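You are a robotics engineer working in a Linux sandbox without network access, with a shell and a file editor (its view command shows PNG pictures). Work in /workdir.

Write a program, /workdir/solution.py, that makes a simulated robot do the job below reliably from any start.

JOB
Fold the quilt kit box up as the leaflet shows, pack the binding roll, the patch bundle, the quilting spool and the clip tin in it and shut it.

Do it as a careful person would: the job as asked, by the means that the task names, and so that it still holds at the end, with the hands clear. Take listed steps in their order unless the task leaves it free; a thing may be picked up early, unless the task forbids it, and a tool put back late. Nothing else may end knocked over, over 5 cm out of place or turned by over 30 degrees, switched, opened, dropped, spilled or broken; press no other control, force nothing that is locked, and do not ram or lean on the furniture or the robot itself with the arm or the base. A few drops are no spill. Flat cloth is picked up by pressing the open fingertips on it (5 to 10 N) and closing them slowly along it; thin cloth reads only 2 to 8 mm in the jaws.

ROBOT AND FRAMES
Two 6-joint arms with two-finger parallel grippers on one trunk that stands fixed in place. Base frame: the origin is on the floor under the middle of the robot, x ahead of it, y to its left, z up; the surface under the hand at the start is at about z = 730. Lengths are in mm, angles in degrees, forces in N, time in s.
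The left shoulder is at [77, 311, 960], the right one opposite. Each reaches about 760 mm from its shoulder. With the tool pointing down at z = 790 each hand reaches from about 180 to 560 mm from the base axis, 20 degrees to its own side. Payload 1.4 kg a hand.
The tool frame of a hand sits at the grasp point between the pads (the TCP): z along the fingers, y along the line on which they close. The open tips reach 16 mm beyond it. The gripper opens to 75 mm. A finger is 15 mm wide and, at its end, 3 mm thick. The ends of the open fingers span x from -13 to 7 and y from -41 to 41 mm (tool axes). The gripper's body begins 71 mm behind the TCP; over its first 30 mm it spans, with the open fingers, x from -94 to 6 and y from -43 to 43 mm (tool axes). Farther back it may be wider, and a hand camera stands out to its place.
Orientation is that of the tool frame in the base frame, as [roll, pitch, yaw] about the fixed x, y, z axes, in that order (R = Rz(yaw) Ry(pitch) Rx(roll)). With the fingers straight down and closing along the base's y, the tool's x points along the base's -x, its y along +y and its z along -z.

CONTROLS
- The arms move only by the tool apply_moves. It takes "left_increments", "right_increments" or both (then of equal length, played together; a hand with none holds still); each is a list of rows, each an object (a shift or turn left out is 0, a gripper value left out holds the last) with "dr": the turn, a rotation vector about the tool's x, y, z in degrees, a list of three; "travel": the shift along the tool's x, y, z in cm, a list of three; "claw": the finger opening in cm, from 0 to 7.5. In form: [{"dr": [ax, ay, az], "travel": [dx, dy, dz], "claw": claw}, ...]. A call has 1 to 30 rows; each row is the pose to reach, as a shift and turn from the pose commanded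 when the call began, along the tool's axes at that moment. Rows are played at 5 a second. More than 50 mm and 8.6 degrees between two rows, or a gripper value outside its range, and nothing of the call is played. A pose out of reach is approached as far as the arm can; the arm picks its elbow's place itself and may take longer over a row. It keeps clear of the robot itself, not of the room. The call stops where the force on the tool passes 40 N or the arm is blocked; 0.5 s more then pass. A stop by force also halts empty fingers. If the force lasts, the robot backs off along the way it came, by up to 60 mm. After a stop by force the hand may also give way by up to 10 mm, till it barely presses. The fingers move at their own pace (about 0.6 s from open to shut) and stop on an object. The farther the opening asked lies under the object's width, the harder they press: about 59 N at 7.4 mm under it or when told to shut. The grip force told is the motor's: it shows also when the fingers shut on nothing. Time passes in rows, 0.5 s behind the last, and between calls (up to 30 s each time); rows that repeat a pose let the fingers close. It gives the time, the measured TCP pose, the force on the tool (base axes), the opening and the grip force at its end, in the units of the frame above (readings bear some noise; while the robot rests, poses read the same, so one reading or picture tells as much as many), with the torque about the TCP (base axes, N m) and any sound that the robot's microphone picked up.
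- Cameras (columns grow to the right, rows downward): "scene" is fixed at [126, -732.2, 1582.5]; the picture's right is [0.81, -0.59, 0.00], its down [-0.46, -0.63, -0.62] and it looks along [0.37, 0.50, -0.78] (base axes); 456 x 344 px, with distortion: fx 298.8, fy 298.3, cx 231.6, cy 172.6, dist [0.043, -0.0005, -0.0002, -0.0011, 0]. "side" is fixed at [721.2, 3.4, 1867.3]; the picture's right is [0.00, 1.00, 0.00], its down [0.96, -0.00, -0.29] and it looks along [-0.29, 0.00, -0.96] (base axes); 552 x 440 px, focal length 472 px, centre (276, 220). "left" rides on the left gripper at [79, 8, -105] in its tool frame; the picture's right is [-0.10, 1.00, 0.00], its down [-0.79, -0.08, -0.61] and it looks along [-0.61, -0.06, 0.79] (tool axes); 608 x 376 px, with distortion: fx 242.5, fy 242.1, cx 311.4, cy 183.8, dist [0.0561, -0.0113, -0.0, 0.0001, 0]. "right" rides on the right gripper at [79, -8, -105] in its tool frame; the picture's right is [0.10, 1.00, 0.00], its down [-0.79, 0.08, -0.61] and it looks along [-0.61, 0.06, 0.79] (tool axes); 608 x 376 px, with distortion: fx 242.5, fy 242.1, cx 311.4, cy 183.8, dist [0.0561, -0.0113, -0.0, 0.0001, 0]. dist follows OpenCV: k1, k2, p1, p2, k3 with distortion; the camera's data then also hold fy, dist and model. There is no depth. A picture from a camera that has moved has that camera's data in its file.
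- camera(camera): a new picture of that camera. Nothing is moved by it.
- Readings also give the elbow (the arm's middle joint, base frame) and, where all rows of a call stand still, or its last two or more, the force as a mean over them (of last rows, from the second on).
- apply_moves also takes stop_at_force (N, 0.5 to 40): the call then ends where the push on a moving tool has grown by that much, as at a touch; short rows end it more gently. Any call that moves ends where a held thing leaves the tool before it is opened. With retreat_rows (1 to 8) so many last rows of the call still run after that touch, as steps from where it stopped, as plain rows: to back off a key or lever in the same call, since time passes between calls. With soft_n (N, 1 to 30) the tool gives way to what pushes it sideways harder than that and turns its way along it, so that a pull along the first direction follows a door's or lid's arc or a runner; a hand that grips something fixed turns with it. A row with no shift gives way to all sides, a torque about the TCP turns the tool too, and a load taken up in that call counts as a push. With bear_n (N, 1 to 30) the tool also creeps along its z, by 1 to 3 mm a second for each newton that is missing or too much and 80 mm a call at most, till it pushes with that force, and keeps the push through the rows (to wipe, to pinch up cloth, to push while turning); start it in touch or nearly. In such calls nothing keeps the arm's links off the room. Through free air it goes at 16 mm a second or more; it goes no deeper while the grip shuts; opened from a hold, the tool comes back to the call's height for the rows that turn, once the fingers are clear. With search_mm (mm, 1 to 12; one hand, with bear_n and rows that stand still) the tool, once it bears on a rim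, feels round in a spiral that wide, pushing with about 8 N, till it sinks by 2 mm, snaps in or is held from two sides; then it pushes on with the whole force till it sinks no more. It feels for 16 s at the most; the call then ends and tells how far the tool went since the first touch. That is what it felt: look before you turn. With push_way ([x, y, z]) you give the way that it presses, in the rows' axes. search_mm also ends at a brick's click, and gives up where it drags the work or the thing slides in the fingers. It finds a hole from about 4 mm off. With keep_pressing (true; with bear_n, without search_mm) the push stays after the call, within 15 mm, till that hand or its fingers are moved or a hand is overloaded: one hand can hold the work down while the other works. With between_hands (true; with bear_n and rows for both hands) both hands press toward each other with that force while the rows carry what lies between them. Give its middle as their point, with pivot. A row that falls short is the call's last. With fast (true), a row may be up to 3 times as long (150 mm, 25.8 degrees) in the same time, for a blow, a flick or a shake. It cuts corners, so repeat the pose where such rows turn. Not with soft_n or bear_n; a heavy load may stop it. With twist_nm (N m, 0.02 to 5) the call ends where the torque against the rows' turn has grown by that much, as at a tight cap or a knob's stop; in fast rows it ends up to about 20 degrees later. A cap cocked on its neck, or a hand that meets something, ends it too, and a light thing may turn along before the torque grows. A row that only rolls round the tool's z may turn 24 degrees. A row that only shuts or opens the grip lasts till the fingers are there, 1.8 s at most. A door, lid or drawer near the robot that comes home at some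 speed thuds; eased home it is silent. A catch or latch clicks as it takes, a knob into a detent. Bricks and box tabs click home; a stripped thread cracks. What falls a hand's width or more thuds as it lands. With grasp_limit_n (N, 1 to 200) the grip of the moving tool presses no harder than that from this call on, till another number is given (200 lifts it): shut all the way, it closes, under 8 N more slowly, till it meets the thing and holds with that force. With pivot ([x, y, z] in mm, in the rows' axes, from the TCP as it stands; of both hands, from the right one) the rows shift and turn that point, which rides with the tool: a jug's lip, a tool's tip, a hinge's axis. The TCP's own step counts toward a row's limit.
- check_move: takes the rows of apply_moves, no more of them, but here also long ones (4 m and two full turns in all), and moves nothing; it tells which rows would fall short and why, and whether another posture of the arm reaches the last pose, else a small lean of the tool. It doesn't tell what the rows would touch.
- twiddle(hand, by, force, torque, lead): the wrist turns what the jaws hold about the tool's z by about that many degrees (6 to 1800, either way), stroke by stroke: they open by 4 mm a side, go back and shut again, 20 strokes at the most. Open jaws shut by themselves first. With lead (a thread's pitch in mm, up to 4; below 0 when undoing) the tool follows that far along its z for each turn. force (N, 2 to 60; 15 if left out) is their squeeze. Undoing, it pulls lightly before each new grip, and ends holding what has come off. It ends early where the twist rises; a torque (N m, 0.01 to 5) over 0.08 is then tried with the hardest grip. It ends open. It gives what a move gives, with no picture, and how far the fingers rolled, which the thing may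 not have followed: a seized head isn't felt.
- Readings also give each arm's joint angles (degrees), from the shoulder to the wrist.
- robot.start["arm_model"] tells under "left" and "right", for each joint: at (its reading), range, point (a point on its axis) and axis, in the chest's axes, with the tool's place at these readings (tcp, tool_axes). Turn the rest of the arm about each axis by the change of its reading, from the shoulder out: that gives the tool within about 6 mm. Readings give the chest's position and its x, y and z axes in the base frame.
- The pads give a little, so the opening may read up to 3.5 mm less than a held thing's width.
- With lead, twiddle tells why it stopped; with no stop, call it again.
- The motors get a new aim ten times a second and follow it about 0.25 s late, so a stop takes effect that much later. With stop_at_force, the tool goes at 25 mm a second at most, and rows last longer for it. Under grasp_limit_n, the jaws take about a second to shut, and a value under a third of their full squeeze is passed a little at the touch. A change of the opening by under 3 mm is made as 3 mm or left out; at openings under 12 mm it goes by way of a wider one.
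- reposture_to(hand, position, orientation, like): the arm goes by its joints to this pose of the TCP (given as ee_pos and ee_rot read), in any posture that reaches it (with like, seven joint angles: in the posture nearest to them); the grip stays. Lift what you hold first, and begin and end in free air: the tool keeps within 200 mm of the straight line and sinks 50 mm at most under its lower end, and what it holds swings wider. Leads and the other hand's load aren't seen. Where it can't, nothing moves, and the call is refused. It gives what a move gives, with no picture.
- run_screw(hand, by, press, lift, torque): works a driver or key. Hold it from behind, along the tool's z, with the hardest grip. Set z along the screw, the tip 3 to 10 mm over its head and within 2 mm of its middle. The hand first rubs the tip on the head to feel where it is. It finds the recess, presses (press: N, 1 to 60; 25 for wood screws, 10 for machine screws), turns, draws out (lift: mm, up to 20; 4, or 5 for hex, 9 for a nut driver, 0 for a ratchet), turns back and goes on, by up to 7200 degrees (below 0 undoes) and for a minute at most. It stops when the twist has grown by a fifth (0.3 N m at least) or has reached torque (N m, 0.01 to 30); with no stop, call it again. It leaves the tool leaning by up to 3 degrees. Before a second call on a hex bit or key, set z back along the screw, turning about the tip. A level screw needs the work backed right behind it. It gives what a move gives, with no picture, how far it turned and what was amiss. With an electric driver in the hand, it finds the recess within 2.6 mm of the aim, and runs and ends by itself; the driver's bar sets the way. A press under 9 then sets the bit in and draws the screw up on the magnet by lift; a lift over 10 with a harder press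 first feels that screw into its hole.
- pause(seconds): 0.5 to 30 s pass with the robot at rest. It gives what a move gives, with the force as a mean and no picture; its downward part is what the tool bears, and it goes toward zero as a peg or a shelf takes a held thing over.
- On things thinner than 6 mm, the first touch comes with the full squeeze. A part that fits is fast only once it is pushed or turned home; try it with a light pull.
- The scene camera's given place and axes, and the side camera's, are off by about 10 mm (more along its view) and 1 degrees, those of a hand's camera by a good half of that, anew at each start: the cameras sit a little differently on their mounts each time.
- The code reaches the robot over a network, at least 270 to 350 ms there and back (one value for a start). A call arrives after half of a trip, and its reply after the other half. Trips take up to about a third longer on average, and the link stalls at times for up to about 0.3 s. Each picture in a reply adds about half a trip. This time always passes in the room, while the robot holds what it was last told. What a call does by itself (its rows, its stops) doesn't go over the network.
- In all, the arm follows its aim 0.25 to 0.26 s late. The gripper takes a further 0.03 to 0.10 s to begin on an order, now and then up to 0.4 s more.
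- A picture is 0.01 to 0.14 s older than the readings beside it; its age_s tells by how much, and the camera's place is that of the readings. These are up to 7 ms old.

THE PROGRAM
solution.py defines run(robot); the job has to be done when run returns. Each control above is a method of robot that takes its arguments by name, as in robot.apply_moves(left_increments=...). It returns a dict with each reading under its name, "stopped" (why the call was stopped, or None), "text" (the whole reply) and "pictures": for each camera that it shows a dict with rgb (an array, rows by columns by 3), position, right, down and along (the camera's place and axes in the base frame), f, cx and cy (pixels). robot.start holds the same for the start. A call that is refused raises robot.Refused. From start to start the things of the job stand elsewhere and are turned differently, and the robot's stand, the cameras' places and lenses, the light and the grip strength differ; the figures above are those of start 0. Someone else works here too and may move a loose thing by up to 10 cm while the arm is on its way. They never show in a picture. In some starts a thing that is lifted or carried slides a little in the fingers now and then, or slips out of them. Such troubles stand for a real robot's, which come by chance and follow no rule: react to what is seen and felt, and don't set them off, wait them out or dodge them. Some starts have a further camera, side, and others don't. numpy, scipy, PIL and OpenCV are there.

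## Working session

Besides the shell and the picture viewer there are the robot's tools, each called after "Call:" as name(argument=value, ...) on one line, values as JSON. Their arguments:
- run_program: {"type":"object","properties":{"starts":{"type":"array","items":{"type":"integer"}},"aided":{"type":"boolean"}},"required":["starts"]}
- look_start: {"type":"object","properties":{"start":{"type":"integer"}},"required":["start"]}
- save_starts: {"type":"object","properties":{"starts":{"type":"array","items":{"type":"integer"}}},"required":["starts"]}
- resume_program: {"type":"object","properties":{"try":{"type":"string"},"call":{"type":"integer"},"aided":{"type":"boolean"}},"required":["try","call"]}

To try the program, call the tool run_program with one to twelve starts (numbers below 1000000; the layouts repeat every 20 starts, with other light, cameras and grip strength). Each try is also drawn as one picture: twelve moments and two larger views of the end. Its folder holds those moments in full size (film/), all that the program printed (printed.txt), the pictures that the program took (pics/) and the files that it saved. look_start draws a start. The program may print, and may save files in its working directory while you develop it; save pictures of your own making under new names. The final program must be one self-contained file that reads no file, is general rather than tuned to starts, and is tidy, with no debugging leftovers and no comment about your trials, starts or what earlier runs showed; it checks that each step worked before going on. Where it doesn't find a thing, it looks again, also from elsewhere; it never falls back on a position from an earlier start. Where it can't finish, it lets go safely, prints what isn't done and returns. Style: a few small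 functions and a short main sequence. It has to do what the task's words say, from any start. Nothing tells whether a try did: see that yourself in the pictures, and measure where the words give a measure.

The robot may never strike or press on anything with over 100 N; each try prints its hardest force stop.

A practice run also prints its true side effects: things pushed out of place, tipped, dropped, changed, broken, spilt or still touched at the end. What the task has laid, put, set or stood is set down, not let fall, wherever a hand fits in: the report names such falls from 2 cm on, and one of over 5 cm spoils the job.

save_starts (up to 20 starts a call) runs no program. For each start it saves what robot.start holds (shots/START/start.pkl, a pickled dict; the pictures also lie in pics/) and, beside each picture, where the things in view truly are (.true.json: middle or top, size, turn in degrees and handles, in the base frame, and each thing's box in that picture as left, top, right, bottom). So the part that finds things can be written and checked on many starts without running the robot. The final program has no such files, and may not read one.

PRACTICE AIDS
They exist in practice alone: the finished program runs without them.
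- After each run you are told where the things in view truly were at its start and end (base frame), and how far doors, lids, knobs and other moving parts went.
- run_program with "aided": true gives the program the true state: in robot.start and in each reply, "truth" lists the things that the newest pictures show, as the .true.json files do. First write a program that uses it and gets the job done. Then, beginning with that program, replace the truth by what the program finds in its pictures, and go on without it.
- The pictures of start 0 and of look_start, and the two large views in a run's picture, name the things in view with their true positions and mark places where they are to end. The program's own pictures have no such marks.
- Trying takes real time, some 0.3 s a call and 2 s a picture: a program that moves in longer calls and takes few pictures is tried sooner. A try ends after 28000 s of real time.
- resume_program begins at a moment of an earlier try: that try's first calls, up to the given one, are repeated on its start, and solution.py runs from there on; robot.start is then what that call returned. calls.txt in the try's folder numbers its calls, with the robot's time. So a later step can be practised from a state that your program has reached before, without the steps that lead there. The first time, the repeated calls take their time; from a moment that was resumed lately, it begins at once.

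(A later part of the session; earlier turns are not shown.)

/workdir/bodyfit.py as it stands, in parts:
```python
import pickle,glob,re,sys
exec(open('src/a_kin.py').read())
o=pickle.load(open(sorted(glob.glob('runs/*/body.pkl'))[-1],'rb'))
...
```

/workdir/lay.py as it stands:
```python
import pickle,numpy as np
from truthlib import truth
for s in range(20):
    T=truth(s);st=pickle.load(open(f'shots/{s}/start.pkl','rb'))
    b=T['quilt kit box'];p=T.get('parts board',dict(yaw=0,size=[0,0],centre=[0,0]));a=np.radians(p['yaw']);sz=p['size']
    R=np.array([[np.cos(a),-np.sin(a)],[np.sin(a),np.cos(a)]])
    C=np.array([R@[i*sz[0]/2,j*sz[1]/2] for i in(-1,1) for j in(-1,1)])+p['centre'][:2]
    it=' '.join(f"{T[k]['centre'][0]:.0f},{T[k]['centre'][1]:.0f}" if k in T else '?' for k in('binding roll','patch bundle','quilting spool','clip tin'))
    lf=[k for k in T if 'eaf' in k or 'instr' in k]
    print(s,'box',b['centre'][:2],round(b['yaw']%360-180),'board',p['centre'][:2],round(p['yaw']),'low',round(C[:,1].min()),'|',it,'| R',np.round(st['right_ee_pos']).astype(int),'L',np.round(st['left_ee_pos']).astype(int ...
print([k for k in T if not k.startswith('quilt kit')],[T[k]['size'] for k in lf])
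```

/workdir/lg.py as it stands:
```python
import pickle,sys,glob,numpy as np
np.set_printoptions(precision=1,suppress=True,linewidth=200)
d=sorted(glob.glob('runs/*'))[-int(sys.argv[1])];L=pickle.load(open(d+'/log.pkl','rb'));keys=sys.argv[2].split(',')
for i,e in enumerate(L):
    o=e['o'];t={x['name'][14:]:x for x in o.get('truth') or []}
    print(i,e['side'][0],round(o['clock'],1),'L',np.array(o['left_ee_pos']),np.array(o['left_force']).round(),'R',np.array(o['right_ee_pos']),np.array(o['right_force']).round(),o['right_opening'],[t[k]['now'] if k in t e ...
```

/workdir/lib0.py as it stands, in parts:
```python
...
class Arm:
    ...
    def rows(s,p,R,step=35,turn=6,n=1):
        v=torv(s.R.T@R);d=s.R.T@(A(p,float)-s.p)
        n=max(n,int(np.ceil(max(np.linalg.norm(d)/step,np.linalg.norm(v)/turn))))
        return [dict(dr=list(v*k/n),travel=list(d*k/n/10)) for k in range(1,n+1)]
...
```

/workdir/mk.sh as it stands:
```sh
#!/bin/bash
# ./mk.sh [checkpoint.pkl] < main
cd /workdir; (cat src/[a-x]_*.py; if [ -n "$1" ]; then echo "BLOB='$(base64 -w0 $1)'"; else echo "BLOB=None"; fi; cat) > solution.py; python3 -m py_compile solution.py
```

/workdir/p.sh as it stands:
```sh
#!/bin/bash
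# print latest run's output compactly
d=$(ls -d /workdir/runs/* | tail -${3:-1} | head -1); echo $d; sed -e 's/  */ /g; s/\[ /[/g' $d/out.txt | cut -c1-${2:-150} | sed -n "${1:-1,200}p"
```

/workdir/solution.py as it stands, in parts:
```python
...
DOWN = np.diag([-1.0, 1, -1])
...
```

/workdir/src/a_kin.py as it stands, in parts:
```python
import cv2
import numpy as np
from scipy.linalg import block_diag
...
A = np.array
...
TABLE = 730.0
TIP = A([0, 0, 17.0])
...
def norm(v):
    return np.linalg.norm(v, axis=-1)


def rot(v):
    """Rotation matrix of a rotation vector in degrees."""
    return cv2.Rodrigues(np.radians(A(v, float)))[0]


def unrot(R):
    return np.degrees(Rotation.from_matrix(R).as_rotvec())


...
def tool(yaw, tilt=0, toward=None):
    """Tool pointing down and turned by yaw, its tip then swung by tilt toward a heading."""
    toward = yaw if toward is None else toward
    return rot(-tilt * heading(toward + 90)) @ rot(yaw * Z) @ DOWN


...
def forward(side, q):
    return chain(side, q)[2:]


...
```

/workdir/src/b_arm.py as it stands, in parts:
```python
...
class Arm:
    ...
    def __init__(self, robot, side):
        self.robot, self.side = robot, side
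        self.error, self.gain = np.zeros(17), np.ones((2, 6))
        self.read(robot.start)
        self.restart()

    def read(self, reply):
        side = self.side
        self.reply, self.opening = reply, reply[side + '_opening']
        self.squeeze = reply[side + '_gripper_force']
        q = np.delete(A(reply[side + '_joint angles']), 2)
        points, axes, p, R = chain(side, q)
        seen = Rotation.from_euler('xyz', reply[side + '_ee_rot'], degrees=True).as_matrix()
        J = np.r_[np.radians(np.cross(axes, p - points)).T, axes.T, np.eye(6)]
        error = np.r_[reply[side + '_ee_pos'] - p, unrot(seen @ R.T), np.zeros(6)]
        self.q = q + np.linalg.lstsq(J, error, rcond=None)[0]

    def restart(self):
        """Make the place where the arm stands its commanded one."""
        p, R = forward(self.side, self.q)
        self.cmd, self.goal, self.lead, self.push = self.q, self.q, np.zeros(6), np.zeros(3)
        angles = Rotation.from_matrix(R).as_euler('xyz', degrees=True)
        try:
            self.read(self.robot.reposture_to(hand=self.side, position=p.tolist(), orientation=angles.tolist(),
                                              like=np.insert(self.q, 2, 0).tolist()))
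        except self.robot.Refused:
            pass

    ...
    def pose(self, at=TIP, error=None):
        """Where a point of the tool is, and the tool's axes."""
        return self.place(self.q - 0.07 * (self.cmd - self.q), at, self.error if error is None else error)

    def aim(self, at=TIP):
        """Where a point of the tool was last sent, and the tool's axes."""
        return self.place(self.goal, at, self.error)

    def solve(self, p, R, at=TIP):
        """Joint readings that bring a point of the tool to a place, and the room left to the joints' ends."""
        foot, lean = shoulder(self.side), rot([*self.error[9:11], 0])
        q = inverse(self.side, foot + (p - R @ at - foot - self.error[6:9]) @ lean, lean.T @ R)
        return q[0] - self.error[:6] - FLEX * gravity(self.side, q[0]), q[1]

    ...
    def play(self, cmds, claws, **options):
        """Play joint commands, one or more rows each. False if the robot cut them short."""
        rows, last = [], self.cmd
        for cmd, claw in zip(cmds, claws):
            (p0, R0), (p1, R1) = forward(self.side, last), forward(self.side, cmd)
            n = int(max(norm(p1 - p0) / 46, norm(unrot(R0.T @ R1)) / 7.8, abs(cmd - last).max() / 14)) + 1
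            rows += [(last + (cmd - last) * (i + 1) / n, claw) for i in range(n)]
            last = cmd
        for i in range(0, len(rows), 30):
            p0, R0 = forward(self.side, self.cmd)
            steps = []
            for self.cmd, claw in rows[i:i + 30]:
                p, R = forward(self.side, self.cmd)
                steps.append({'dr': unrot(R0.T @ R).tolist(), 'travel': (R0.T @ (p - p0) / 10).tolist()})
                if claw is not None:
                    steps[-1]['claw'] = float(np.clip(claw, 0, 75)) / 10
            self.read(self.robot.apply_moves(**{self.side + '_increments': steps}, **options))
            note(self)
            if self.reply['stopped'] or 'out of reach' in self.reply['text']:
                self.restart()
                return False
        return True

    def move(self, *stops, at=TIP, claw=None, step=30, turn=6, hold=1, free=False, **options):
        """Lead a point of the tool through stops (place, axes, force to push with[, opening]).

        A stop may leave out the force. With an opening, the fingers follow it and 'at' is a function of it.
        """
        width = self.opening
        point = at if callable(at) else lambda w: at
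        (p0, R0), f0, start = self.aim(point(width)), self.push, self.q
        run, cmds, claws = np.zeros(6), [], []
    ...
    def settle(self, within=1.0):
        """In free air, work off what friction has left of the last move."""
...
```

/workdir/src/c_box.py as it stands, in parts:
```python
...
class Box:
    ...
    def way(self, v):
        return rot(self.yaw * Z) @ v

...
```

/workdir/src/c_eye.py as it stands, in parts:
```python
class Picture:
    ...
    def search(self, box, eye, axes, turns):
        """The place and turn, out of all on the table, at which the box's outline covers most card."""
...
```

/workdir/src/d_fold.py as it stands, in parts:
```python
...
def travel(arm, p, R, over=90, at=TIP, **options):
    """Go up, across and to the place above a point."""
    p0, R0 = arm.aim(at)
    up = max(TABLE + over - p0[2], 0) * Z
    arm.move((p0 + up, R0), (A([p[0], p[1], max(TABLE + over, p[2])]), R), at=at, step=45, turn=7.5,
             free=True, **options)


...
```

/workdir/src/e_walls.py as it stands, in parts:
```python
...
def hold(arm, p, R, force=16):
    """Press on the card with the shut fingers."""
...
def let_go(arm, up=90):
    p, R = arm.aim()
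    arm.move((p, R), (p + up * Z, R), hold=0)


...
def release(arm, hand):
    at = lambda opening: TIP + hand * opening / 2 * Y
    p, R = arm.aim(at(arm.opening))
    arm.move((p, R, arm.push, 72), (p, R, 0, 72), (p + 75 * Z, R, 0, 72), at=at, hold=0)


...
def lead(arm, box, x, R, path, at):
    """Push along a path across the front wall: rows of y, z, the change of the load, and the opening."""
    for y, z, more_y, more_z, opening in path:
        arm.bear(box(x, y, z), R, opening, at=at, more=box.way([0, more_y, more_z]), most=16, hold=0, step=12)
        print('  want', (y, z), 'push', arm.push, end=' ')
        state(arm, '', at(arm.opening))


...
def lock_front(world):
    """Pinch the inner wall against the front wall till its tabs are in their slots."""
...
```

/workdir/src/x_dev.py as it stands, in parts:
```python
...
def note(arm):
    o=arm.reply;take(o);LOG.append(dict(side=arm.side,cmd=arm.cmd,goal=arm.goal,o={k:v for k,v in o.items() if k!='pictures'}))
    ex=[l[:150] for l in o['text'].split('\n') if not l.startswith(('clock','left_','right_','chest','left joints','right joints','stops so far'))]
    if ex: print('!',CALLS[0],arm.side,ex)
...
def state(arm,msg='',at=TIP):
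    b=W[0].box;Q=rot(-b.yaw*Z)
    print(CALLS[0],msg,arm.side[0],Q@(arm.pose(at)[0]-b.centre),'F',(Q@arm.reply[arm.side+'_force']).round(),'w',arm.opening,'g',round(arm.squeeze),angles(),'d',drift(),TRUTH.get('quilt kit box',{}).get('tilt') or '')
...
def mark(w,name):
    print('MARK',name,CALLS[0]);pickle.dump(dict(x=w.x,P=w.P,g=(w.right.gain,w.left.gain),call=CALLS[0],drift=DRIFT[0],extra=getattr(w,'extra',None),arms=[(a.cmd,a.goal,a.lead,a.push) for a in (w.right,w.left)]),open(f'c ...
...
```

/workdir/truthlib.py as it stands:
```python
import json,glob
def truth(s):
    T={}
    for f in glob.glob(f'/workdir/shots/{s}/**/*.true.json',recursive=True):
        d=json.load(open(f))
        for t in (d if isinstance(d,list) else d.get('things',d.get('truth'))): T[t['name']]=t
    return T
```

Call:
resume_program(try="057_start16", call=283, aided=true)

```text
start 16: the program ran to its end; ended at 547 s after 14 calls; force stops 0; side effects: none; picture: runs/060_start16/film.png
truly, at the start (base frame, mm): quilt kit box middle [431.0, -170.0, 731.0], turned 176.0 degrees; binding roll middle [299.0, 189.0, 753.0], turned -90.0 degrees; quilt kit box inside top [431.0, -172.0, 733.0], turned 176.0 degrees; patch bundle middle [423.0, 125.0, 749.0], turned -86.0 degrees; quilting spool middle [326.0, 117.0, 755.0], turned -90.0 degrees; clip tin middle [401.0, 195.0, 747.0], turned -93.0 degrees; quilt kit box right front ear middle [321.0, -52.0, 731.0], turned to -0.0 degrees (shut 90.0, open 0.0); quilt kit box right side middle [313.0, -161.0, 731.0], turned to 0.0 degrees (shut 90.0, open 0.0); parts board middle [361.0, 157.0, 734.0], turned -90.0 degrees; quilt kit box front wall middle [439.0, -61.0, 731.0], turned to -0.0 degrees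 (shut 90.0, open 0.0); quilt kit box right back ear middle [305.0, -270.0, 731.0], turned to 0.0 degrees (shut 90.0, open 0.0); quilt kit box wall top middle [441.0, -33.0, 731.0], turned to -0.0 degrees (shut 90.0, open 0.0); quilt kit box inner wall middle [444.0, -5.0, 731.0], turned to -0.0 degrees (shut 90.0, open 0.0); quilt kit box back wall middle [423.0, -279.0, 731.0], turned to -0.0 degrees (shut 90.0, open 0.0); quilt kit box right lid wing middle [307.0, -378.0, 731.0], turned to 0.0 degrees (shut 90.0, open 0.0); quilt kit box left front ear middle [558.0, -69.0, 731.0], turned to -0.0 degrees (shut 90.0, open 0.0)
truly, at the end (base frame, mm): quilt kit box middle [380.0, -218.0, 732.0], turned 180.0 degrees; binding roll middle [299.0, 189.0, 753.0], turned -90.0 degrees; quilt kit box inside top [380.0, -220.0, 733.0], turned 180.0 degrees; patch bundle middle [423.0, 125.0, 749.0], turned -86.0 degrees; quilting spool middle [326.0, 117.0, 755.0], turned -90.0 degrees; clip tin middle [401.0, 195.0, 747.0], turned -93.0 degrees; quilt kit box wall top middle [381.0, -137.0, 782.0], turned to 89.8 degrees (shut 90.0, open 0.0); quilt kit box inner wall middle [381.0, -141.0, 757.0], turned to 89.4 degrees (shut 90.0, open 0.0); quilt kit box front wall middle [381.0, -134.0, 757.0], turned to 89.4 degrees (shut 90.0, open 0.0); quilt kit box left side middle [474.0, -219.0, 757.0], turned to 89.2 degrees (shut 90.0, open 0.0); quilt kit box right side middle [287.0, -218.0, 757.0], turned to 89.2 degrees (shut 90.0, open 0.0); quilt kit box right back ear middle [313.0, -308.0, 757.0], turned to 70.6 degrees (shut 90.0, open 0.0); quilt kit box left back ear middle [448.0, -311.0, 757.0], turned to 66.1 degrees (shut 90.0, open 0.0); parts board middle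 [361.0, 157.0, 734.0], turned -90.0 degrees; quilt kit box back wall middle [380.0, -328.0, 732.0], turned to 0.2 degrees (shut 90.0, open 0.0); quilt kit box lid middle [379.0, -432.0, 732.0], turned to -0.2 degrees (shut 90.0, open 0.0)
truly, parts that move: quilt kit box right front ear turns from 90 (shut) to 0 (open) degrees: -0 at the start, -0 to -0 on the way, -0 at the end; quilt kit box right side turns from 90 (shut) to 0 (open) degrees: 0 at the start, 0 to 89.2 on the way, 89.2 at the end; quilt kit box front wall turns from 90 (shut) to 0 (open) degrees: -0 at the start, -0 to 89.9 on the way, 89.4 at the end; quilt kit box right back ear turns from 90 (shut) to 0 (open) degrees: 0 at the start, 0 to 70.6 on the way, 70.6 at the end; quilt kit box wall top turns from 90 (shut) to 0 (open) degrees: -0 at the start, -0 to 89.8 on the way, 89.8 at the end; quilt kit box inner wall turns from 90 (shut) to 0 (open) degrees: -0 at the start, -0 to 107.5 on the way, 89.4 at the end; quilt kit box back wall turns from 90 (shut) to 0 (open) degrees: -0 at the start, -0.4 to 0.2 on the way, 0.2 at the end; quilt kit box right lid wing turns from 90 (shut) to 0 (open) degrees: 0 at the start, 0 to 0 on the way, 0 at the end
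```

```bash
cd /workdir && ./p.sh 1,60 200; python3 lg.py 1 "front wall,wall top,inner wall" | cut -d']' -f5-
```

```text
/workdir/runs/060_start16
283 up r [34. 72.1 84.9] F [-2. 1. -2.] w 40.2 g 0 front=90 top=76 inner=103 side-=89 back ear-=71 side+=88 back ear+=66 d [-10.9 -0.5 -1.2] 
289 over r [-0.8 77.8 61.2] F [0. -1. 3.] w 74.9 g 0 d [-7.2 2.9 -0.1] 
MARK ridge 289
290 press 3 r [-1.5 77.5 53.7] F [-0. -0. 6.] w 74.9 g 0 top=80 inner=99 d [-7.2 2.9 -0.1] 
! 291 right ['heard: click, click']
291 press 6 r [-1.5 77.5 53.7] F [-0. -1. 7.] w 74.9 g 0 d [-7.2 2.9 -0.1] 
292 press 10 r [-1.4 77.8 53.6] F [3. 1. 13.] w 74.9 g 0 d [-7.2 2.9 -0.1] 
293 press 16 r [-1. 77.9 53.3] F [1. 0. 17.] w 74.9 g 0 top=82 inner=97 d [-7.2 2.9 -0.1] 
294 press 22 r [-1.3 77.6 52.5] F [2. 1. 22.] w 74.9 g 0 top=89 inner=90 d [-7.2 2.9 -0.1] 
295 off r [1.6 78.3 75.9] F [-0. -1. -2.] w 74.9 g 0 d [-7.2 2.9 -0.1] 
MARK seated 295
 40.2 [89.6, 76.1, 102.8] {}
 40.2 [89.6, 76.1, 102.8] {}
 74.9 [89.6, 76.1, 102.8] {}
 74.9 [89.6, 76.1, 102.8] {}
 74.9 [89.6, 76.1, 102.8] {}
 74.9 [89.6, 76.1, 102.8] {}
 74.9 [89.6, 76.1, 102.8] {}
 74.9 [89.5, 79.8, 99.2] {}
 74.9 [89.5, 80.5, 98.5] {'heard': 'click, click'}
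 74.9 [89.5, 80.5, 98.5] {}
 74.9 [89.5, 82.5, 96.6] {}
 74.9 [89.7, 89.3, 89.9] {}
 74.9 [89.4, 89.8, 89.4] {}
```

```bash
cd /workdir
tail -3 runs/060_start16/calls.txt; sed -n '/^def lock_front/,/^import pickle/p' runs/055_start16/solution.py; ./p.sh 1,40 170 6; ./p.sh 1,30 170 5; python3 lay.py 2>/dev/null | head -30
```

```text
295 543.4 s apply_moves
296 544.8 s apply_moves
297 547.3 s apply_moves
def lock_front(world):
    """Pinch the inner wall against the front wall till its tabs are in their slots."""
    arm, box, x = world.right, world.box, 55
    R, at = tool(box.yaw, 15, box.yaw + 180), lambda opening: TIP - opening / 2 * Y
    release(arm, 1)
    travel(arm, box(x, 64, 85), R, at=at(27), claw=27, grasp_limit_n=200)
    arm.move((box(x, 64, 55), R), at=at, free=True)
    arm.settle()
    state(arm, 'over', at(31))
    lead(arm, box, x, R, [(64, 42, 0, -3, 25), (66, 37, 0, -3, 21)], at)
    p, Q = world.left.pose()
    world.left.move((p + A([0, 15, 30]), Q), (p + A([-10, 45, 45]), Q))
    state(world.left, 'left up')
    lead(arm, box, x, R, [(69, 34, 0, -1, 18), (72, 31, 0, 0, 15), (74, 28, 0, 0, 12), (76, 25, 0, 0, 9), (76, 22, 0, 0, 4)], at)
    state(arm, 'shut')


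import pickle,base64
/workdir/runs/055_start16
slant 35
249 start l [-49.3 191.2 8.3] F [-0. -1. 3.] w 0.0 g 33 inner=24 side-=85 front ear-=83 back ear-=71 side+=84 front ear+=88 back ear+=67 d [-5.9 0.5 -0.6] 
 want (np.float64(174.52516253524405), 8) push [0.1 -3. -1.2] 251 l [-49.5 180.3 9.1] F [-4. 8. 5.] w 0.0 g 33 d [-5.9 0.5 -0.1] 
 want (166, 17) push [0. -7. -1.3] 252 l [-50.4 179. 10.8] F [-0. 9. -1.] w 0.0 g 33 inner=28 d [-5.9 0.5 -0.1] 
 want (160, 27) push [0.1 -6.3 -0.9] 253 l [-50.5 154.1 29.5] F [-0. 4. -2.] w 0.0 g 32 front=4 top=9 inner=48 d [-6.9 -1.5 0.4] 
 want (149, 42) push [-0.1 -4.9 0.1] 254 l [-50.2 147.1 38.2] F [0. 6. -5.] w 0.0 g 33 front=12 d [-6.9 -1.5 0.4] 
 want (131, 58) push [-0.2 -4.5 0.3] 255 l [-49.8 130.9 55.8] F [0. 4. -5.] w 0.0 g 33 front=28 top=11 inner=51 d [-6.9 -1.5 0.4] 
 want (110, 70) push [-0.2 -3.7 -1.5] 256 l [-49.6 109.2 72.7] F [-5. 10. 2.] w 0.0 g 33 front=50 top=9 inner=44 d [-6.9 -1.5 0.5] 
 want (86, 74) push [0.2 -3.3 -2.3] 258 l [-54.7 88.1 69.6] F [-6. 9. 3.] w 0.0 g 33 front=74 top=6 inner=35 front ear-=87 d [-5.9 -1.5 0.5] 
 want (68, 69) push [0.6 -3.5 -4.1] 259 l [-54. 67.9 69.8] F [-5. 9. 6.] w 0.0 g 33 front=90 front ear-=90 front ear+=90 d [-5.9 -1.5 0.5] 
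 want (62, 62) push [1.3 -4.2 -8. ] 260 l [-54.2 63.1 66.6] F [-6. 10. 10.] w 0.0 g 33 top=13 inner=48 front ear-=93 front ear+=93 d [-5.9 -1.5 0.5] 
 want (60, 53) push [1.9 -3.1 -11.1] 261 l [-54. 57.1 59.4] F [-5. 8. 11.] w 0.0 g 33 top=39 inner=54 front ear-=99 front ear+=100 d [-5.9 -1.5 0.5] 
 want (61, 46) push [1.8 -0.7 -12.8] 262 l [-48. 51.9 56.6] F [-2. 1. 14.] w 0.0 g 33 top=50 inner=52 d [-5.9 -1.5 0.5] 
 want (63, 41) push [1.7 1.6 -13.5] 263 l [-46.9 50.3 55.2] F [-4. -0. 17.] w 0.0 g 33 inner=55 d [-5.9 -1.5 0.5] 
MARK rolled 263
266 over r [54.6 61.5 55.6] F [2. 0. 3.] w 26.9 g 0 front=88 top=84 inner=47 side-=88 front ear-=91 side+=88 front ear+=91 d [-5.9 -1.5 0.5] 
 want (64, 42) push [0.4 0.3 -2.7] 267 r [52. 61.5 40.9] F [-1. -0. 4.] w 24.2 g 1 top=92 inner=45 d [-5.9 -1.5 0.5] 
 want (66, 37) push [0.5 0.6 -6. ] 268 r [53.4 63.4 38.7] F [3. 0. 10.] w 22.2 g 0 top=96 inner=47 d [-5.9 -1.5 0.5] 
269 left up l [-55.3 98.1 95.3] F [6. -6. -3.] w 0.0 g 33 inner=56 d [-11.9 6.5 -3.5] 
! 270 right ['stopped in row 1 (right hand): the held thing left the tool; the commanded pose is now the measured one']
 want (69, 34) push [0.4 0. 0.2] 271 r [51.5 68.7 33.4] F [0. -0. 1.] w 17.6 g 4 inner=61 d [-11.9 5.5 -3.5] 
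 want (72, 31) push [0.1 0.3 -0.6] 272 r [57.2 70.2 34.6] F [-12. -4. 2.] w 16.4 g 11 inner=63 d [-3.9 5.5 -2.3] 
 want (74, 28) push [-0.3 0.7 -2.1] 273 r [57.4 70.8 34.6] F [-3. -1. 4.] w 15.6 g 31 top=94 inner=66 d [-3.9 4.5 -1.9] 
 want (76, 25) push [-0.7 1.4 -4. ] 274 r [56.7 71.5 33.6] F [-4. -1. 6.] w 14.8 g 56 top=90 inner=72 d [-4.9 3.5 -1.2] 
 want (76, 22) push [-1.3 2.2 -6.5] 275 r [57.9 70.3 33.4] F [6. 4. 11.] w 14.4 g 59 d [-4.9 3.5 -1.2] 
275 shut r [57.9 77.5 33.2] F [6. 4. 11.] w 14.4 g 59 d [-4.9 3.5 -1.2] 
MARK pinched 275
278 open r [54.8 77.8 28.1] F [2. 1. 8.] w 39.8 g 1 top=86 inner=59 d [-4.9 4.5 -1.2] 
/workdir/runs/056_start16
275 outer r [56. 82.2 33.1] F [6. 4. 11.] w 14.4 g 59 front=89 top=89 inner=73 side-=90 front ear-=90 back ear-=71 side+=89 front ear+=90 back ear+=66 d [-5.9 0.5 -0.5] 
276 open r [56. 83.6 33.1] F [1. 1. -2.] w 27.3 g 2 top=86 inner=58 d [-1.9 1.5 -0. ] 1
277 down r [56.2 84.2 28.5] F [-4. -2. 8.] w 27.3 g 1 top=88 d [-1.9 0.5 -0. ] 
278 close r [54.8 83.2 27.9] F [-8. -4. 6.] w 21.1 g 3 top=90 inner=65 d [-0.9 -2.5 0.6] 
! 279 right ['stopped in row 2 (right hand): the held thing left the tool; the commanded pose is now the measured one']
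280 close r [55.2 80.9 28. ] F [1. 0. 1.] w 17.9 g 7 inner=69 d [0.1 -3.5 1.2] 
281 close r [55.2 82.3 27.9] F [-3. -4. 7.] w 17.2 g 23 inner=72 d [0.1 -3.5 1.2] 
282 close r [54.2 81.6 27.9] F [-11. -4. 5.] w 14.4 g 35 top=80 inner=87 d [-0.9 -3.5 1.2] 
283 close r [54. 81.4 28. ] F [-11. -5. 5.] w 13.7 g 59 top=78 inner=91 d [-0.9 -3.5 1.2] 
MARK shut 283
284 push r [55. 81.9 28.3] F [2. 0. 19.] w 12.9 g 59 top=75 inner=95 d [-0.9 -3.5 1.2] 
285 open r [52.2 88.4 25.1] F [11. 6. 2.] w 39.8 g 0 front=87 inner=70 d [-0.9 -2.5 0.6] 
0 box [444.0, -227.0] -16 board [0, 0] 0 low 0 | 417,138 510,242 493,146 436,238 | R [ 368 -142  941] L [258 468 998] []
1 box [365.0, -74.0] 9 board [324.0, 247.0] -12 low 119 | 280,193 368,301 356,205 295,294 | R [272 -37 940] L [309 291 940] []
2 box [454.0, -306.0] 6 board [0, 0] 0 low 0 | 410,123 496,13 404,46 505,86 | R [ 357 -265  940] L [363 464 942] []
3 box [393.0, -210.0] -39 board [0, 0] 0 low 0 | 478,269 526,138 449,198 557,204 | R [ 310 -116  969] L [240 490 984] []
4 box [360.0, -199.0] -7 board [321.0, 155.0] 45 low 21 | 342,88 300,221 374,158 266,157 | R [ 302 -136 1000] L [311 116 987] []
5 box [393.0, -274.0] -16 board [0, 0] 0 low 0 | 449,57 310,54 391,108 362,3 | R [ 311 -245 1004] L [367 459 942] []
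6 box [449.0, -127.0] -32 board [387.0, 222.0] 160 low 88 | 439,269 336,175 362,269 409,171 | R [267 -35 941] L [328 223 941] []
7 box [414.0, -75.0] 11 board [0, 0] 0 low 0 | 575,288 435,288 518,339 487,236 | R [323 -74 941] L [212 514 981] []
8 box [470.0, -60.0] -13 board [477.0, 293.0] -42 low 157 | 412,268 543,318 484,240 476,348 | R [268 -57 993] L [ 301  256 1010] []
9 box [476.0, -263.0] 8 board [446.0, 122.0] -38 low -15 | 383,93 510,150 456,69 441,177 | R [ 364 -146  941] L [302 147 986] []
10 box [486.0, -195.0] 0 board [532.0, 168.0] 142 low 31 | 595,198 468,139 522,221 537,113 | R [322 -80 941] L [332 215 977] []
11 box [354.0, -296.0] 6 board [323.0, 53.0] 100 low -41 | 389,32 256,74 350,99 290,9 | R [ 332 -213  973] L [316 101 942] []
12 box [396.0, -286.0] 6 board [393.0, 118.0] -142 low -19 | 380,186 406,49 340,121 447,109 | R [ 302 -140  980] L [310 119 967] []
13 box [462.0, -176.0] 10 board [445.0, 138.0] -98 low 48 | 388,179 502,98 405,104 490,170 | R [ 314 -104  941] L [259 462 975] []
14 box [467.0, -165.0] -9 board [0, 0] 0 low 0 | 611,184 511,281 606,261 512,208 | R [ 308 -120  942] L [ 243  487 1011] []
15 box [430.0, -160.0] -4 board [0, 0] 0 low 0 | 426,140 519,245 502,149 445,241 | R [324 -73 940] L [234 494 980] []
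16 box [431.0, -170.0] -4 board [361.0, 157.0] -90 low 82 | 299,189 423,125 326,117 401,195 | R [258 -83 983] L [ 305  129 1010] []
17 box [397.0, -224.0] -37 board [0, 0] 0 low 0 | 422,139 516,242 498,147 442,239 | R [ 314 -102  941] L [297 555 942] []
18 box [443.0, -172.0] -14 board [496.0, 198.0] 5 low 77 | 469,133 522,262 539,166 454,234 | R [316 -96 940] L [ 327  223 1008] []
19 box [472.0, -255.0] 11 board [0, 0] 0 low 0 | 512,194 592,80 503,118 605,152 | R [ 250 -108 1014] L [338 506 942] []
['binding roll', 'patch bundle', 'quilting spool', 'clip tin'] []
```

```bash
cd /workdir && python3 - <<'E'
import re
s=open('src/b_arm.py').read()
a=s.index("        for i in range(0, len(rows), 30):");b=s.index("    def move(")
s=s[:a]+'''        while rows:
            p0, R0 = forward(self.side, self.cmd)
            steps = []
            for cmd, claw in rows[:30]:
                p, R = forward(self.side, cmd)
                steps.append({'dr': unrot(R0.T @ R).tolist(), 'travel': (R0.T @ (p - p0) / 10).tolist()})
                if claw is not None:
                    steps[-1]['claw'] = float(np.clip(claw, 0, 75)) / 10
            self.read(self.robot.apply_moves(**{self.side + '_increments': steps}, **options))
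            note(self)
            stop = re.search(r'stopped in row (\\d+)', self.reply['text'])
            short = re.search(r'out of reach.*?row (\\d+):.*?short by ([\\d.]+) mm and ([\\d.]+)', self.reply['text'])
            if stop and 'held thing' in self.reply['text']:
                self.cmd, rows = self.q, rows[int(stop[1]) - 1:]
            elif self.reply['stopped']:
                self.halt(self.q)
                return False
            elif short:
                before, after = ([self.cmd] + [cmd for cmd, _ in rows])[int(short[1]) - 1:][:2]
                (p0, R0), (p, R) = forward(self.side, before), forward(self.side, after)
                left = (float(short[2]) + 3 * float(short[3])) / (norm(p - p0) + 3 * norm(unrot(R0.T @ R)) + 0.01)
                self.halt(after + (before - after) * min(left, 1))
                return False
            else:
                self.cmd, rows = rows[:30][-1][0], rows[30:]
        return True

'''+s[b:]
s=s.replace('''        p, R = forward(self.side, self.q)
        self.cmd, self.goal, self.lead, self.push = self.q, self.q, np.zeros(6), np.zeros(3)
''','''        p, R = forward(self.side, self.q)
        self.halt(self.q)
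''').replace('''    def restart(self):''','''    def halt(self, cmd):
        self.cmd, self.goal, self.lead, self.push = cmd, self.q, np.zeros(6), np.zeros(3)

    def restart(self):''')
s=s.replace("        self.squeeze = reply[side + '_gripper_force']\n","        self.squeeze = reply[side + '_gripper_force']\n        self.clicks += str(reply.get('heard')).count('click')\n")
s=s.replace("self.error, self.gain = np.zeros(17), np.ones((2, 6))","self.error, self.gain, self.clicks = np.zeros(17), np.ones((2, 6)), 0")
open('src/b_arm.py','w').write(s)
s=open('src/a_kin.py').read()
s=s.replace("import cv2\n","import re\n\nimport cv2\n",1);open('src/a_kin.py','w').write(s)
E
grep -h "out of reach\|stopped in\|blocked" runs/*/out.txt runs/*/printed.txt | sed -e 's/[0-9.]\+/N/g' | cut -c1-220 | sort | uniq -c | sort -rn | head -20
./mk.sh runs/055_start16/ck_rolled.pkl <<'EOF'
def ok(arm,p,R,at):
    q=arm.solve(p,R,at)[0];p0,R0=forward(arm.side,arm.cmd);p,R=forward(arm.side,q)
    t=arm.robot.check_move(**{arm.side+'_increments':[{'dr':unrot(R0.T@R).tolist(),'travel':(R0.T@(p-p0)/10).tolist()}]})['text']
    return t
def main(w):
    R,L=w.right,w.left;b=w.box
    release(R,1);at=TIP-15*Y
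    travel(R,b(30,0,80),tool(0),at=at,claw=30)
    state(L,'left')
    print(ok(R,b(30,120,40),tool(0),at))
    for ly,lx in ((0,0),(12,0),(22,0),(0,15),(10,12),(15,15)):
        Q=rot(lx*Y)@tool(0,ly,90)
        for z in (38,75):
            t=ok(R,b(30,140,z),Q,at)
            m=re.search(r'short by ([\d.]+)',t);print(ly,lx,z,m and m[1],'other' in t)
EOF
```

```text
     20 N right ['right hand out of reach, approached as far as the arm can: row N (row N: the arm would meet the other arm; short by N mm and N degrees)']
      9 ! N right ["right hand out of reach, approached as far as the arm can: row N (row N: the arm would meet the robot's body; short by N mm and N degrees)"]
      8 ! N right ['stopped in row N (right hand): the held thing left the tool; the commanded pose is now the measured one']
      5 N right ["right hand out of reach, approached as far as the arm can: row N (row N: the arm would meet the robot's body; short by N mm and N degrees)"]
      3 ! N right ['stopped in row N (right hand): the force on the tool passed its limit at N N (the readings are from after the stop); the commanded pose is now the me']
      3 ! N right ['right hand out of reach, approached as far as the arm can: row N (row N: the arm would meet the other arm; short by N mm and N degrees)']
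      3 ! N left ["left hand out of reach, approached as far as the arm can: row N (row N: the arm would meet the robot's body; short by N mm and N degrees)"]
      2 STOP stopped in row N (right hand): the force on the tool passed its limit at N N (the readings are from after the stop); the commanded pose is now the measured one
      1 N right ['stops so far: N, the hardest at N N', 'stopped in row N (right hand): the force on the tool passed its limit at N N (the readings are from after the stop); the commanded pose is now the measured one']
      1 N right ['stopped in row N (right hand): the force on the tool passed its limit at N N (the readings are from after the stop); the commanded pose is now the measured one']
      1 N right ['right hand out of reach, approached as far as the arm can: row N (row N: the arm would meet the other arm; short by N mm and N degrees)', 'the right forearm leant on something, up to N N']
      1 ! N right ['stopped in row N (right hand): the force on the tool passed its limit at N N (the readings are from after the stop); the commanded pose is now the measured one']
      1 ! N right ['stopped in row N (right hand): the force on the tool passed its limit at N N (the readings are from after the stop); the commanded pose is now the m']
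      1 ! N right ["right hand out of reach, approached as far as the arm can: row N (row N: the arm can't take that pose from this posture; short by N mm and N degre"]
      1 ! N left ['left hand out of reach, approached as far as the arm can: row N (row N: the arm would meet the other arm; short by N mm and N degrees)']
```

Call:
resume_program(try="055_start16", call=263, aided=true)

```text
start 16: the program ran to its end; ended at 502 s after 15 calls; force stops 0; side effects: kit box inner is still touched; picture: runs/061_start16/film.png
truly, at the start (base frame, mm): quilt kit box middle [431.0, -170.0, 731.0], turned 176.0 degrees; binding roll middle [299.0, 189.0, 753.0], turned -90.0 degrees; quilt kit box inside top [431.0, -172.0, 733.0], turned 176.0 degrees; patch bundle middle [423.0, 125.0, 749.0], turned -86.0 degrees; quilting spool middle [326.0, 117.0, 755.0], turned -90.0 degrees; clip tin middle [401.0, 195.0, 747.0], turned -93.0 degrees; quilt kit box right front ear middle [321.0, -52.0, 731.0], turned to -0.0 degrees (shut 90.0, open 0.0); quilt kit box right side middle [313.0, -161.0, 731.0], turned to 0.0 degrees (shut 90.0, open 0.0); parts board middle [361.0, 157.0, 734.0], turned -90.0 degrees; quilt kit box front wall middle [439.0, -61.0, 731.0], turned to -0.0 degrees (shut 90.0, open 0.0); quilt kit box right back ear middle [305.0, -270.0, 731.0], turned to 0.0 degrees (shut 90.0, open 0.0); quilt kit box wall top middle [441.0, -33.0, 731.0], turned to -0.0 degrees (shut 90.0, open 0.0); quilt kit box inner wall middle [444.0, -5.0, 731.0], turned to -0.0 degrees (shut 90.0, open 0.0); quilt kit box back wall middle [423.0, -279.0, 731.0], turned to -0.0 degrees (shut 90.0, open 0.0); quilt kit box right lid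 wing middle [307.0, -378.0, 731.0], turned to 0.0 degrees (shut 90.0, open 0.0); quilt kit box left front ear middle [558.0, -69.0, 731.0], turned to -0.0 degrees (shut 90.0, open 0.0)
truly, at the end (base frame, mm): quilt kit box middle [385.0, -219.0, 731.0], turned -178.0 degrees; binding roll middle [299.0, 189.0, 753.0], turned -90.0 degrees; quilt kit box inside top [385.0, -221.0, 733.0], turned -178.0 degrees; patch bundle middle [423.0, 125.0, 749.0], turned -86.0 degrees; quilting spool middle [326.0, 117.0, 755.0], turned -90.0 degrees; clip tin middle [401.0, 195.0, 747.0], turned -93.0 degrees; quilt kit box right front ear middle [318.0, -141.0, 757.0], turned to 90.0 degrees (shut 90.0, open 0.0); quilt kit box wall top middle [382.0, -137.0, 782.0], turned to 87.9 degrees (shut 90.0, open 0.0); quilt kit box inner wall middle [383.0, -159.0, 766.0], turned to 44.2 degrees (shut 90.0, open 0.0); quilt kit box front wall middle [382.0, -134.0, 757.0], turned to 87.9 degrees (shut 90.0, open 0.0); quilt kit box right side middle [291.0, -222.0, 757.0], turned to 88.9 degrees (shut 90.0, open 0.0); quilt kit box left side middle [479.0, -216.0, 757.0], turned to 88.8 degrees (shut 90.0, open 0.0); quilt kit box left back ear middle [456.0, -309.0, 757.0], turned to 66.5 degrees (shut 90.0, open 0.0); quilt kit box right back ear middle [320.0, -311.0, 757.0], turned to 71.1 degrees (shut 90.0, open 0.0); quilt kit box back wall middle [388.0, -329.0, 731.0], turned to -0.0 degrees (shut 90.0, open 0.0); quilt kit box lid middle [391.0, -433.0, 731.0], turned to 0.0 degrees (shut 90.0, open 0.0)
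truly, parts that move: quilt kit box right front ear turns from 90 (shut) to 0 (open) degrees: -0 at the start, -0 to 98.9 on the way, 90 at the end; quilt kit box right side turns from 90 (shut) to 0 (open) degrees: 0 at the start, 0 to 88.9 on the way, 88.9 at the end; quilt kit box front wall turns from 90 (shut) to 0 (open) degrees: -0 at the start, -0 to 91.1 on the way, 87.9 at the end; quilt kit box right back ear turns from 90 (shut) to 0 (open) degrees: 0 at the start, 0 to 71.1 on the way, 71.1 at the end; quilt kit box wall top turns from 90 (shut) to 0 (open) degrees: -0 at the start, -0 to 87.9 on the way, 87.9 at the end; quilt kit box inner wall turns from 90 (shut) to 0 (open) degrees: -0 at the start, -0 to 56.3 on the way, 44.2 at the end; quilt kit box back wall turns from 90 (shut) to 0 (open) degrees: -0 at the start, -0 to -0 on the way, -0 at the end; quilt kit box right lid wing turns from 90 (shut) to 0 (open) degrees: 0 at the start, 0 to 0 on the way, 0 at the end
```

```bash
cd /workdir && ./p.sh 1,60 300
```

```text
/workdir/runs/061_start16
265 left l [-46.9 51.7 54.1] F [-3. 0. 16.] w 0.0 g 33 front=89 top=81 inner=50 side-=88 front ear-=91 back ear-=71 side+=88 front ear+=91 back ear+=66 d [-5.9 -1.5 0.5] 
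right hand would fall short: row 1 (row 1: the arm would meet the other arm; short by 79.0 mm and 0.0 degrees; no clear posture reaches the last pose from here; it does with the tool turned by [21.0, 22.0, 1.0] degrees about the base axes)
0 0 38 99.0 True
0 0 75 89.0 True
12 0 38 91.0 True
12 0 75 79.0 True
22 0 38 81.0 True
22 0 75 70.0 True
0 15 38 94.0 True
0 15 75 83.0 True
10 12 38 86.0 True
10 12 75 75.0 True
15 15 38 79.0 True
15 15 75 70.0 True
```

```bash
cd /workdir && ./mk.sh runs/055_start16/ck_rolled.pkl <<'EOF'
def row(arm,p,R,at):
    q=arm.solve(p,R,at)[0];p0,R0=forward(arm.side,arm.cmd);p,R=forward(arm.side,q)
    return {'dr':unrot(R0.T@R).tolist(),'travel':(R0.T@(p-p0)/10).tolist()}
def main(w):
    R,L=w.right,w.left;b=w.box
    release(R,1);at=TIP-15*Y
    travel(R,b(30,-20,80),tool(0),at=at,claw=30)
    state(L,'left');Q0=L.aim()[1]
    for lx0,QL,name in ((-50,Q0,'now'),(-68,Q0,'x-68'),(-50,tool(35,35,-80),'yaw35'),(-50,tool(-20,35,-80),'yaw-20'),(-50,tool(10,38,-60),'tw-60'),(-50,tool(35,38,-55),'tw-55 yaw35')):
        out=[]
        for ly,lx in ((0,0),(12,0),(22,0),(0,15),(12,12)):
            Q=rot(-lx*Y)@tool(0,ly,90) if 0 else rot(lx*Y)@tool(0,ly,90)
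            l=row(L,b(lx0,58,46),QL,TIP)
            t=w.robot.check_move(left_increments=[l,l],right_increments=[row(R,b(30,-20,45),Q,at),row(R,b(30,140,45),Q,at)])['text']
            m=re.search(r'right hand.*?row (\d): .*?short by ([\d.]+)',t);out.append((ly,lx,m and (m[1],140-float(m[2])),'left hand would' in t))
        print(name,out)
    print(t)
EOF
```

```text
(no output)
```

Call:
resume_program(try="055_start16", call=263)

```text
start 16: the program ran to its end; ended at 507 s after 32 calls; force stops 0; side effects: kit box inner is still touched; picture: runs/062_start16/film.png
truly, at the start (base frame, mm): quilt kit box middle [431.0, -170.0, 731.0], turned 176.0 degrees; binding roll middle [299.0, 189.0, 753.0], turned -90.0 degrees; quilt kit box inside top [431.0, -172.0, 733.0], turned 176.0 degrees; patch bundle middle [423.0, 125.0, 749.0], turned -86.0 degrees; quilting spool middle [326.0, 117.0, 755.0], turned -90.0 degrees; clip tin middle [401.0, 195.0, 747.0], turned -93.0 degrees; quilt kit box right front ear middle [321.0, -52.0, 731.0], turned to -0.0 degrees (shut 90.0, open 0.0); quilt kit box right side middle [313.0, -161.0, 731.0], turned to 0.0 degrees (shut 90.0, open 0.0); parts board middle [361.0, 157.0, 734.0], turned -90.0 degrees; quilt kit box front wall middle [439.0, -61.0, 731.0], turned to -0.0 degrees (shut 90.0, open 0.0); quilt kit box right back ear middle [305.0, -270.0, 731.0], turned to 0.0 degrees (shut 90.0, open 0.0); quilt kit box wall top middle [441.0, -33.0, 731.0], turned to -0.0 degrees (shut 90.0, open 0.0); quilt kit box inner wall middle [444.0, -5.0, 731.0], turned to -0.0 degrees (shut 90.0, open 0.0); quilt kit box back wall middle [423.0, -279.0, 731.0], turned to -0.0 degrees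 (shut 90.0, open 0.0); quilt kit box right lid wing middle [307.0, -378.0, 731.0], turned to 0.0 degrees (shut 90.0, open 0.0); quilt kit box left front ear middle [558.0, -69.0, 731.0], turned to -0.0 degrees (shut 90.0, open 0.0)
truly, at the end (base frame, mm): quilt kit box middle [385.0, -219.0, 731.0], turned -178.0 degrees; binding roll middle [299.0, 189.0, 753.0], turned -90.0 degrees; quilt kit box inside top [385.0, -221.0, 733.0], turned -178.0 degrees; patch bundle middle [423.0, 125.0, 749.0], turned -86.0 degrees; quilting spool middle [326.0, 117.0, 755.0], turned -90.0 degrees; clip tin middle [401.0, 195.0, 747.0], turned -93.0 degrees; quilt kit box right front ear middle [318.0, -140.0, 757.0], turned to 89.4 degrees (shut 90.0, open 0.0); quilt kit box wall top middle [382.0, -137.0, 782.0], turned to 90.5 degrees (shut 90.0, open 0.0); quilt kit box inner wall middle [383.0, -159.0, 766.0], turned to 42.0 degrees (shut 90.0, open 0.0); quilt kit box front wall middle [382.0, -134.0, 757.0], turned to 87.5 degrees (shut 90.0, open 0.0); quilt kit box right side middle [291.0, -222.0, 757.0], turned to 89.1 degrees (shut 90.0, open 0.0); quilt kit box left side middle [479.0, -216.0, 757.0], turned to 89.1 degrees (shut 90.0, open 0.0); quilt kit box left back ear middle [456.0, -309.0, 757.0], turned to 66.5 degrees (shut 90.0, open 0.0); quilt kit box right back ear middle [320.0, -311.0, 757.0], turned to 71.1 degrees (shut 90.0, open 0.0); quilt kit box back wall middle [388.0, -329.0, 732.0], turned to -0.0 degrees (shut 90.0, open 0.0); quilt kit box lid middle [391.0, -433.0, 731.0], turned to 0.0 degrees (shut 90.0, open 0.0)
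truly, parts that move: quilt kit box right front ear turns from 90 (shut) to 0 (open) degrees: -0 at the start, -0 to 98.9 on the way, 89.4 at the end; quilt kit box right side turns from 90 (shut) to 0 (open) degrees: 0 at the start, 0 to 89.1 on the way, 89.1 at the end; quilt kit box front wall turns from 90 (shut) to 0 (open) degrees: -0 at the start, -0 to 91.1 on the way, 87.5 at the end; quilt kit box right back ear turns from 90 (shut) to 0 (open) degrees: 0 at the start, 0 to 71.1 on the way, 71.1 at the end; quilt kit box wall top turns from 90 (shut) to 0 (open) degrees: -0 at the start, -0 to 90.6 on the way, 90.5 at the end; quilt kit box inner wall turns from 90 (shut) to 0 (open) degrees: -0 at the start, -0 to 56.1 on the way, 42 at the end; quilt kit box back wall turns from 90 (shut) to 0 (open) degrees: -0 at the start, -0 to -0 on the way, -0 at the end; quilt kit box right lid wing turns from 90 (shut) to 0 (open) degrees: 0 at the start, 0 to 0 on the way, 0 at the end
```

```bash
cd /workdir && ./p.sh 1,60 400
```

```text
/workdir/runs/062_start16
265 left l [-46.9 51.7 54.1] F [-3. 0. 16.] w 0.0 g 33 d 
now [(0, 0, ('2', 56.0), False), (12, 0, ('2', 93.0), False), (22, 0, ('2', 125.0), False), (0, 15, ('2', 101.0), False), (12, 12, ('2', 134.0), False)]
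x-68 [(0, 0, ('2', 92.0), False), (12, 0, ('2', 125.0), False), (22, 0, None, False), (0, 15, ('2', 82.0), False), (12, 12, ('2', 122.0), False)]
yaw35 [(0, 0, ('2', 77.0), False), (12, 0, ('2', 111.0), False), (22, 0, None, False), (0, 15, ('2', 103.0), False), (12, 12, ('2', 136.0), False)]
yaw-20 [(0, 0, ('2', 41.0), False), (12, 0, ('2', 78.0), False), (22, 0, ('2', 102.0), False), (0, 15, ('2', 88.0), False), (12, 12, ('2', 117.0), False)]
tw-60 [(0, 0, ('2', 102.0), False), (12, 0, ('2', 132.0), False), (22, 0, None, False), (0, 15, ('2', 87.0), False), (12, 12, ('2', 120.0), False)]
tw-55 yaw35 [(0, 0, ('2', 104.0), False), (12, 0, None, False), (22, 0, None, False), (0, 15, ('2', 92.0), False), (12, 12, ('2', 121.0), False)]
right hand would fall short: row 2 (row 2: the arm would meet the other arm; short by 19.0 mm and 0.0 degrees; no clear posture reaches the last pose from here; it does with the tool turned by [11.0, 11.0, 0.0] degrees about the base axes)
```

```bash
cd /workdir && python3 - <<'E'
s=open('src/e_walls.py').read()
a=s.index("def lock_front(")
s=s[:a]+'''def take_over(world):
    """Put the right hand's fingers astride the rolled wall, so that the left hand can leave it."""
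    arm, box, x = world.right, world.box, 28
    R, at = rot(box.way(8 * Y)) @ tool(box.yaw, 12, box.yaw + 90), lambda opening: TIP + opening / 2 * Y
    release(arm, 1)
    travel(arm, box(x, 55, 85), R, at=at(33), claw=33, grasp_limit_n=200)
    arm.move((box(x, 95, 80), R), (box(x, 95, 64), R), at=at, free=True)
    arm.settle()
    state(arm, 'over', at(33))
    lead(arm, box, x, R, [(95, 48, 0, -2, 33), (91, 39, 0, -1, 28)], at)
    p, Q = world.left.pose()
    world.left.move((p + A([0, 15, 30]), Q), (p + A([-10, 80, 70]), Q))
    state(world.left, 'left up')


def pinch_wall(arm, box):
    """Pinch the inner wall against the front wall, and draw it down so that its tabs enter their slots."""
    x, R, at = 28, tool(box.yaw), lambda opening: TIP + opening / 2 * Y
    arm.move((box(x, 86, 30), R, -2 * Z, 27), (box(x, 86, 17), R, 0, 27), at=at, step=10)
    state(arm, 'low', at(arm.opening))
    for opening in (19, 13, 7):
        arm.move((box(x, 86, 17), R, 0, opening), at=at)
        state(arm, 'close', at(arm.opening))
    arm.move((box(x, 86, 12), R, -14 * Z, 7), (box(x, 86, 5), R, -16 * Z, 7), at=at, step=4, hold=3)
    state(arm, 'drawn', at(arm.opening))
    middle = arm.pose()[0]
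    arm.move((middle, R, -8 * Z, 12), (middle, R, -4 * Z, 26), (middle + 70 * Z, R, 0, 26))
    state(arm, 'open', at(arm.opening))
    return middle


def press_ridge(arm, box, p):
    R, p = tool(box.yaw + 75), A([p[0], p[1], TABLE + 54]) - box.way([20, 2, 0])
    hold(arm, p, R, 24)
    let_go(arm, 30)
    state(arm, 'seated')
'''
open('src/e_walls.py','w').write(s)
E
./mk.sh runs/055_start16/ck_rolled.pkl <<'EOF'
def main(w):
    R,L=w.right,w.left
    take_over(w);mark(w,'taken')
    p=pinch_wall(R,w.box)
    press_ridge(R,w.box,p);print(R.clicks);mark(w,'seated')
EOF
```

```text
(no output)
```

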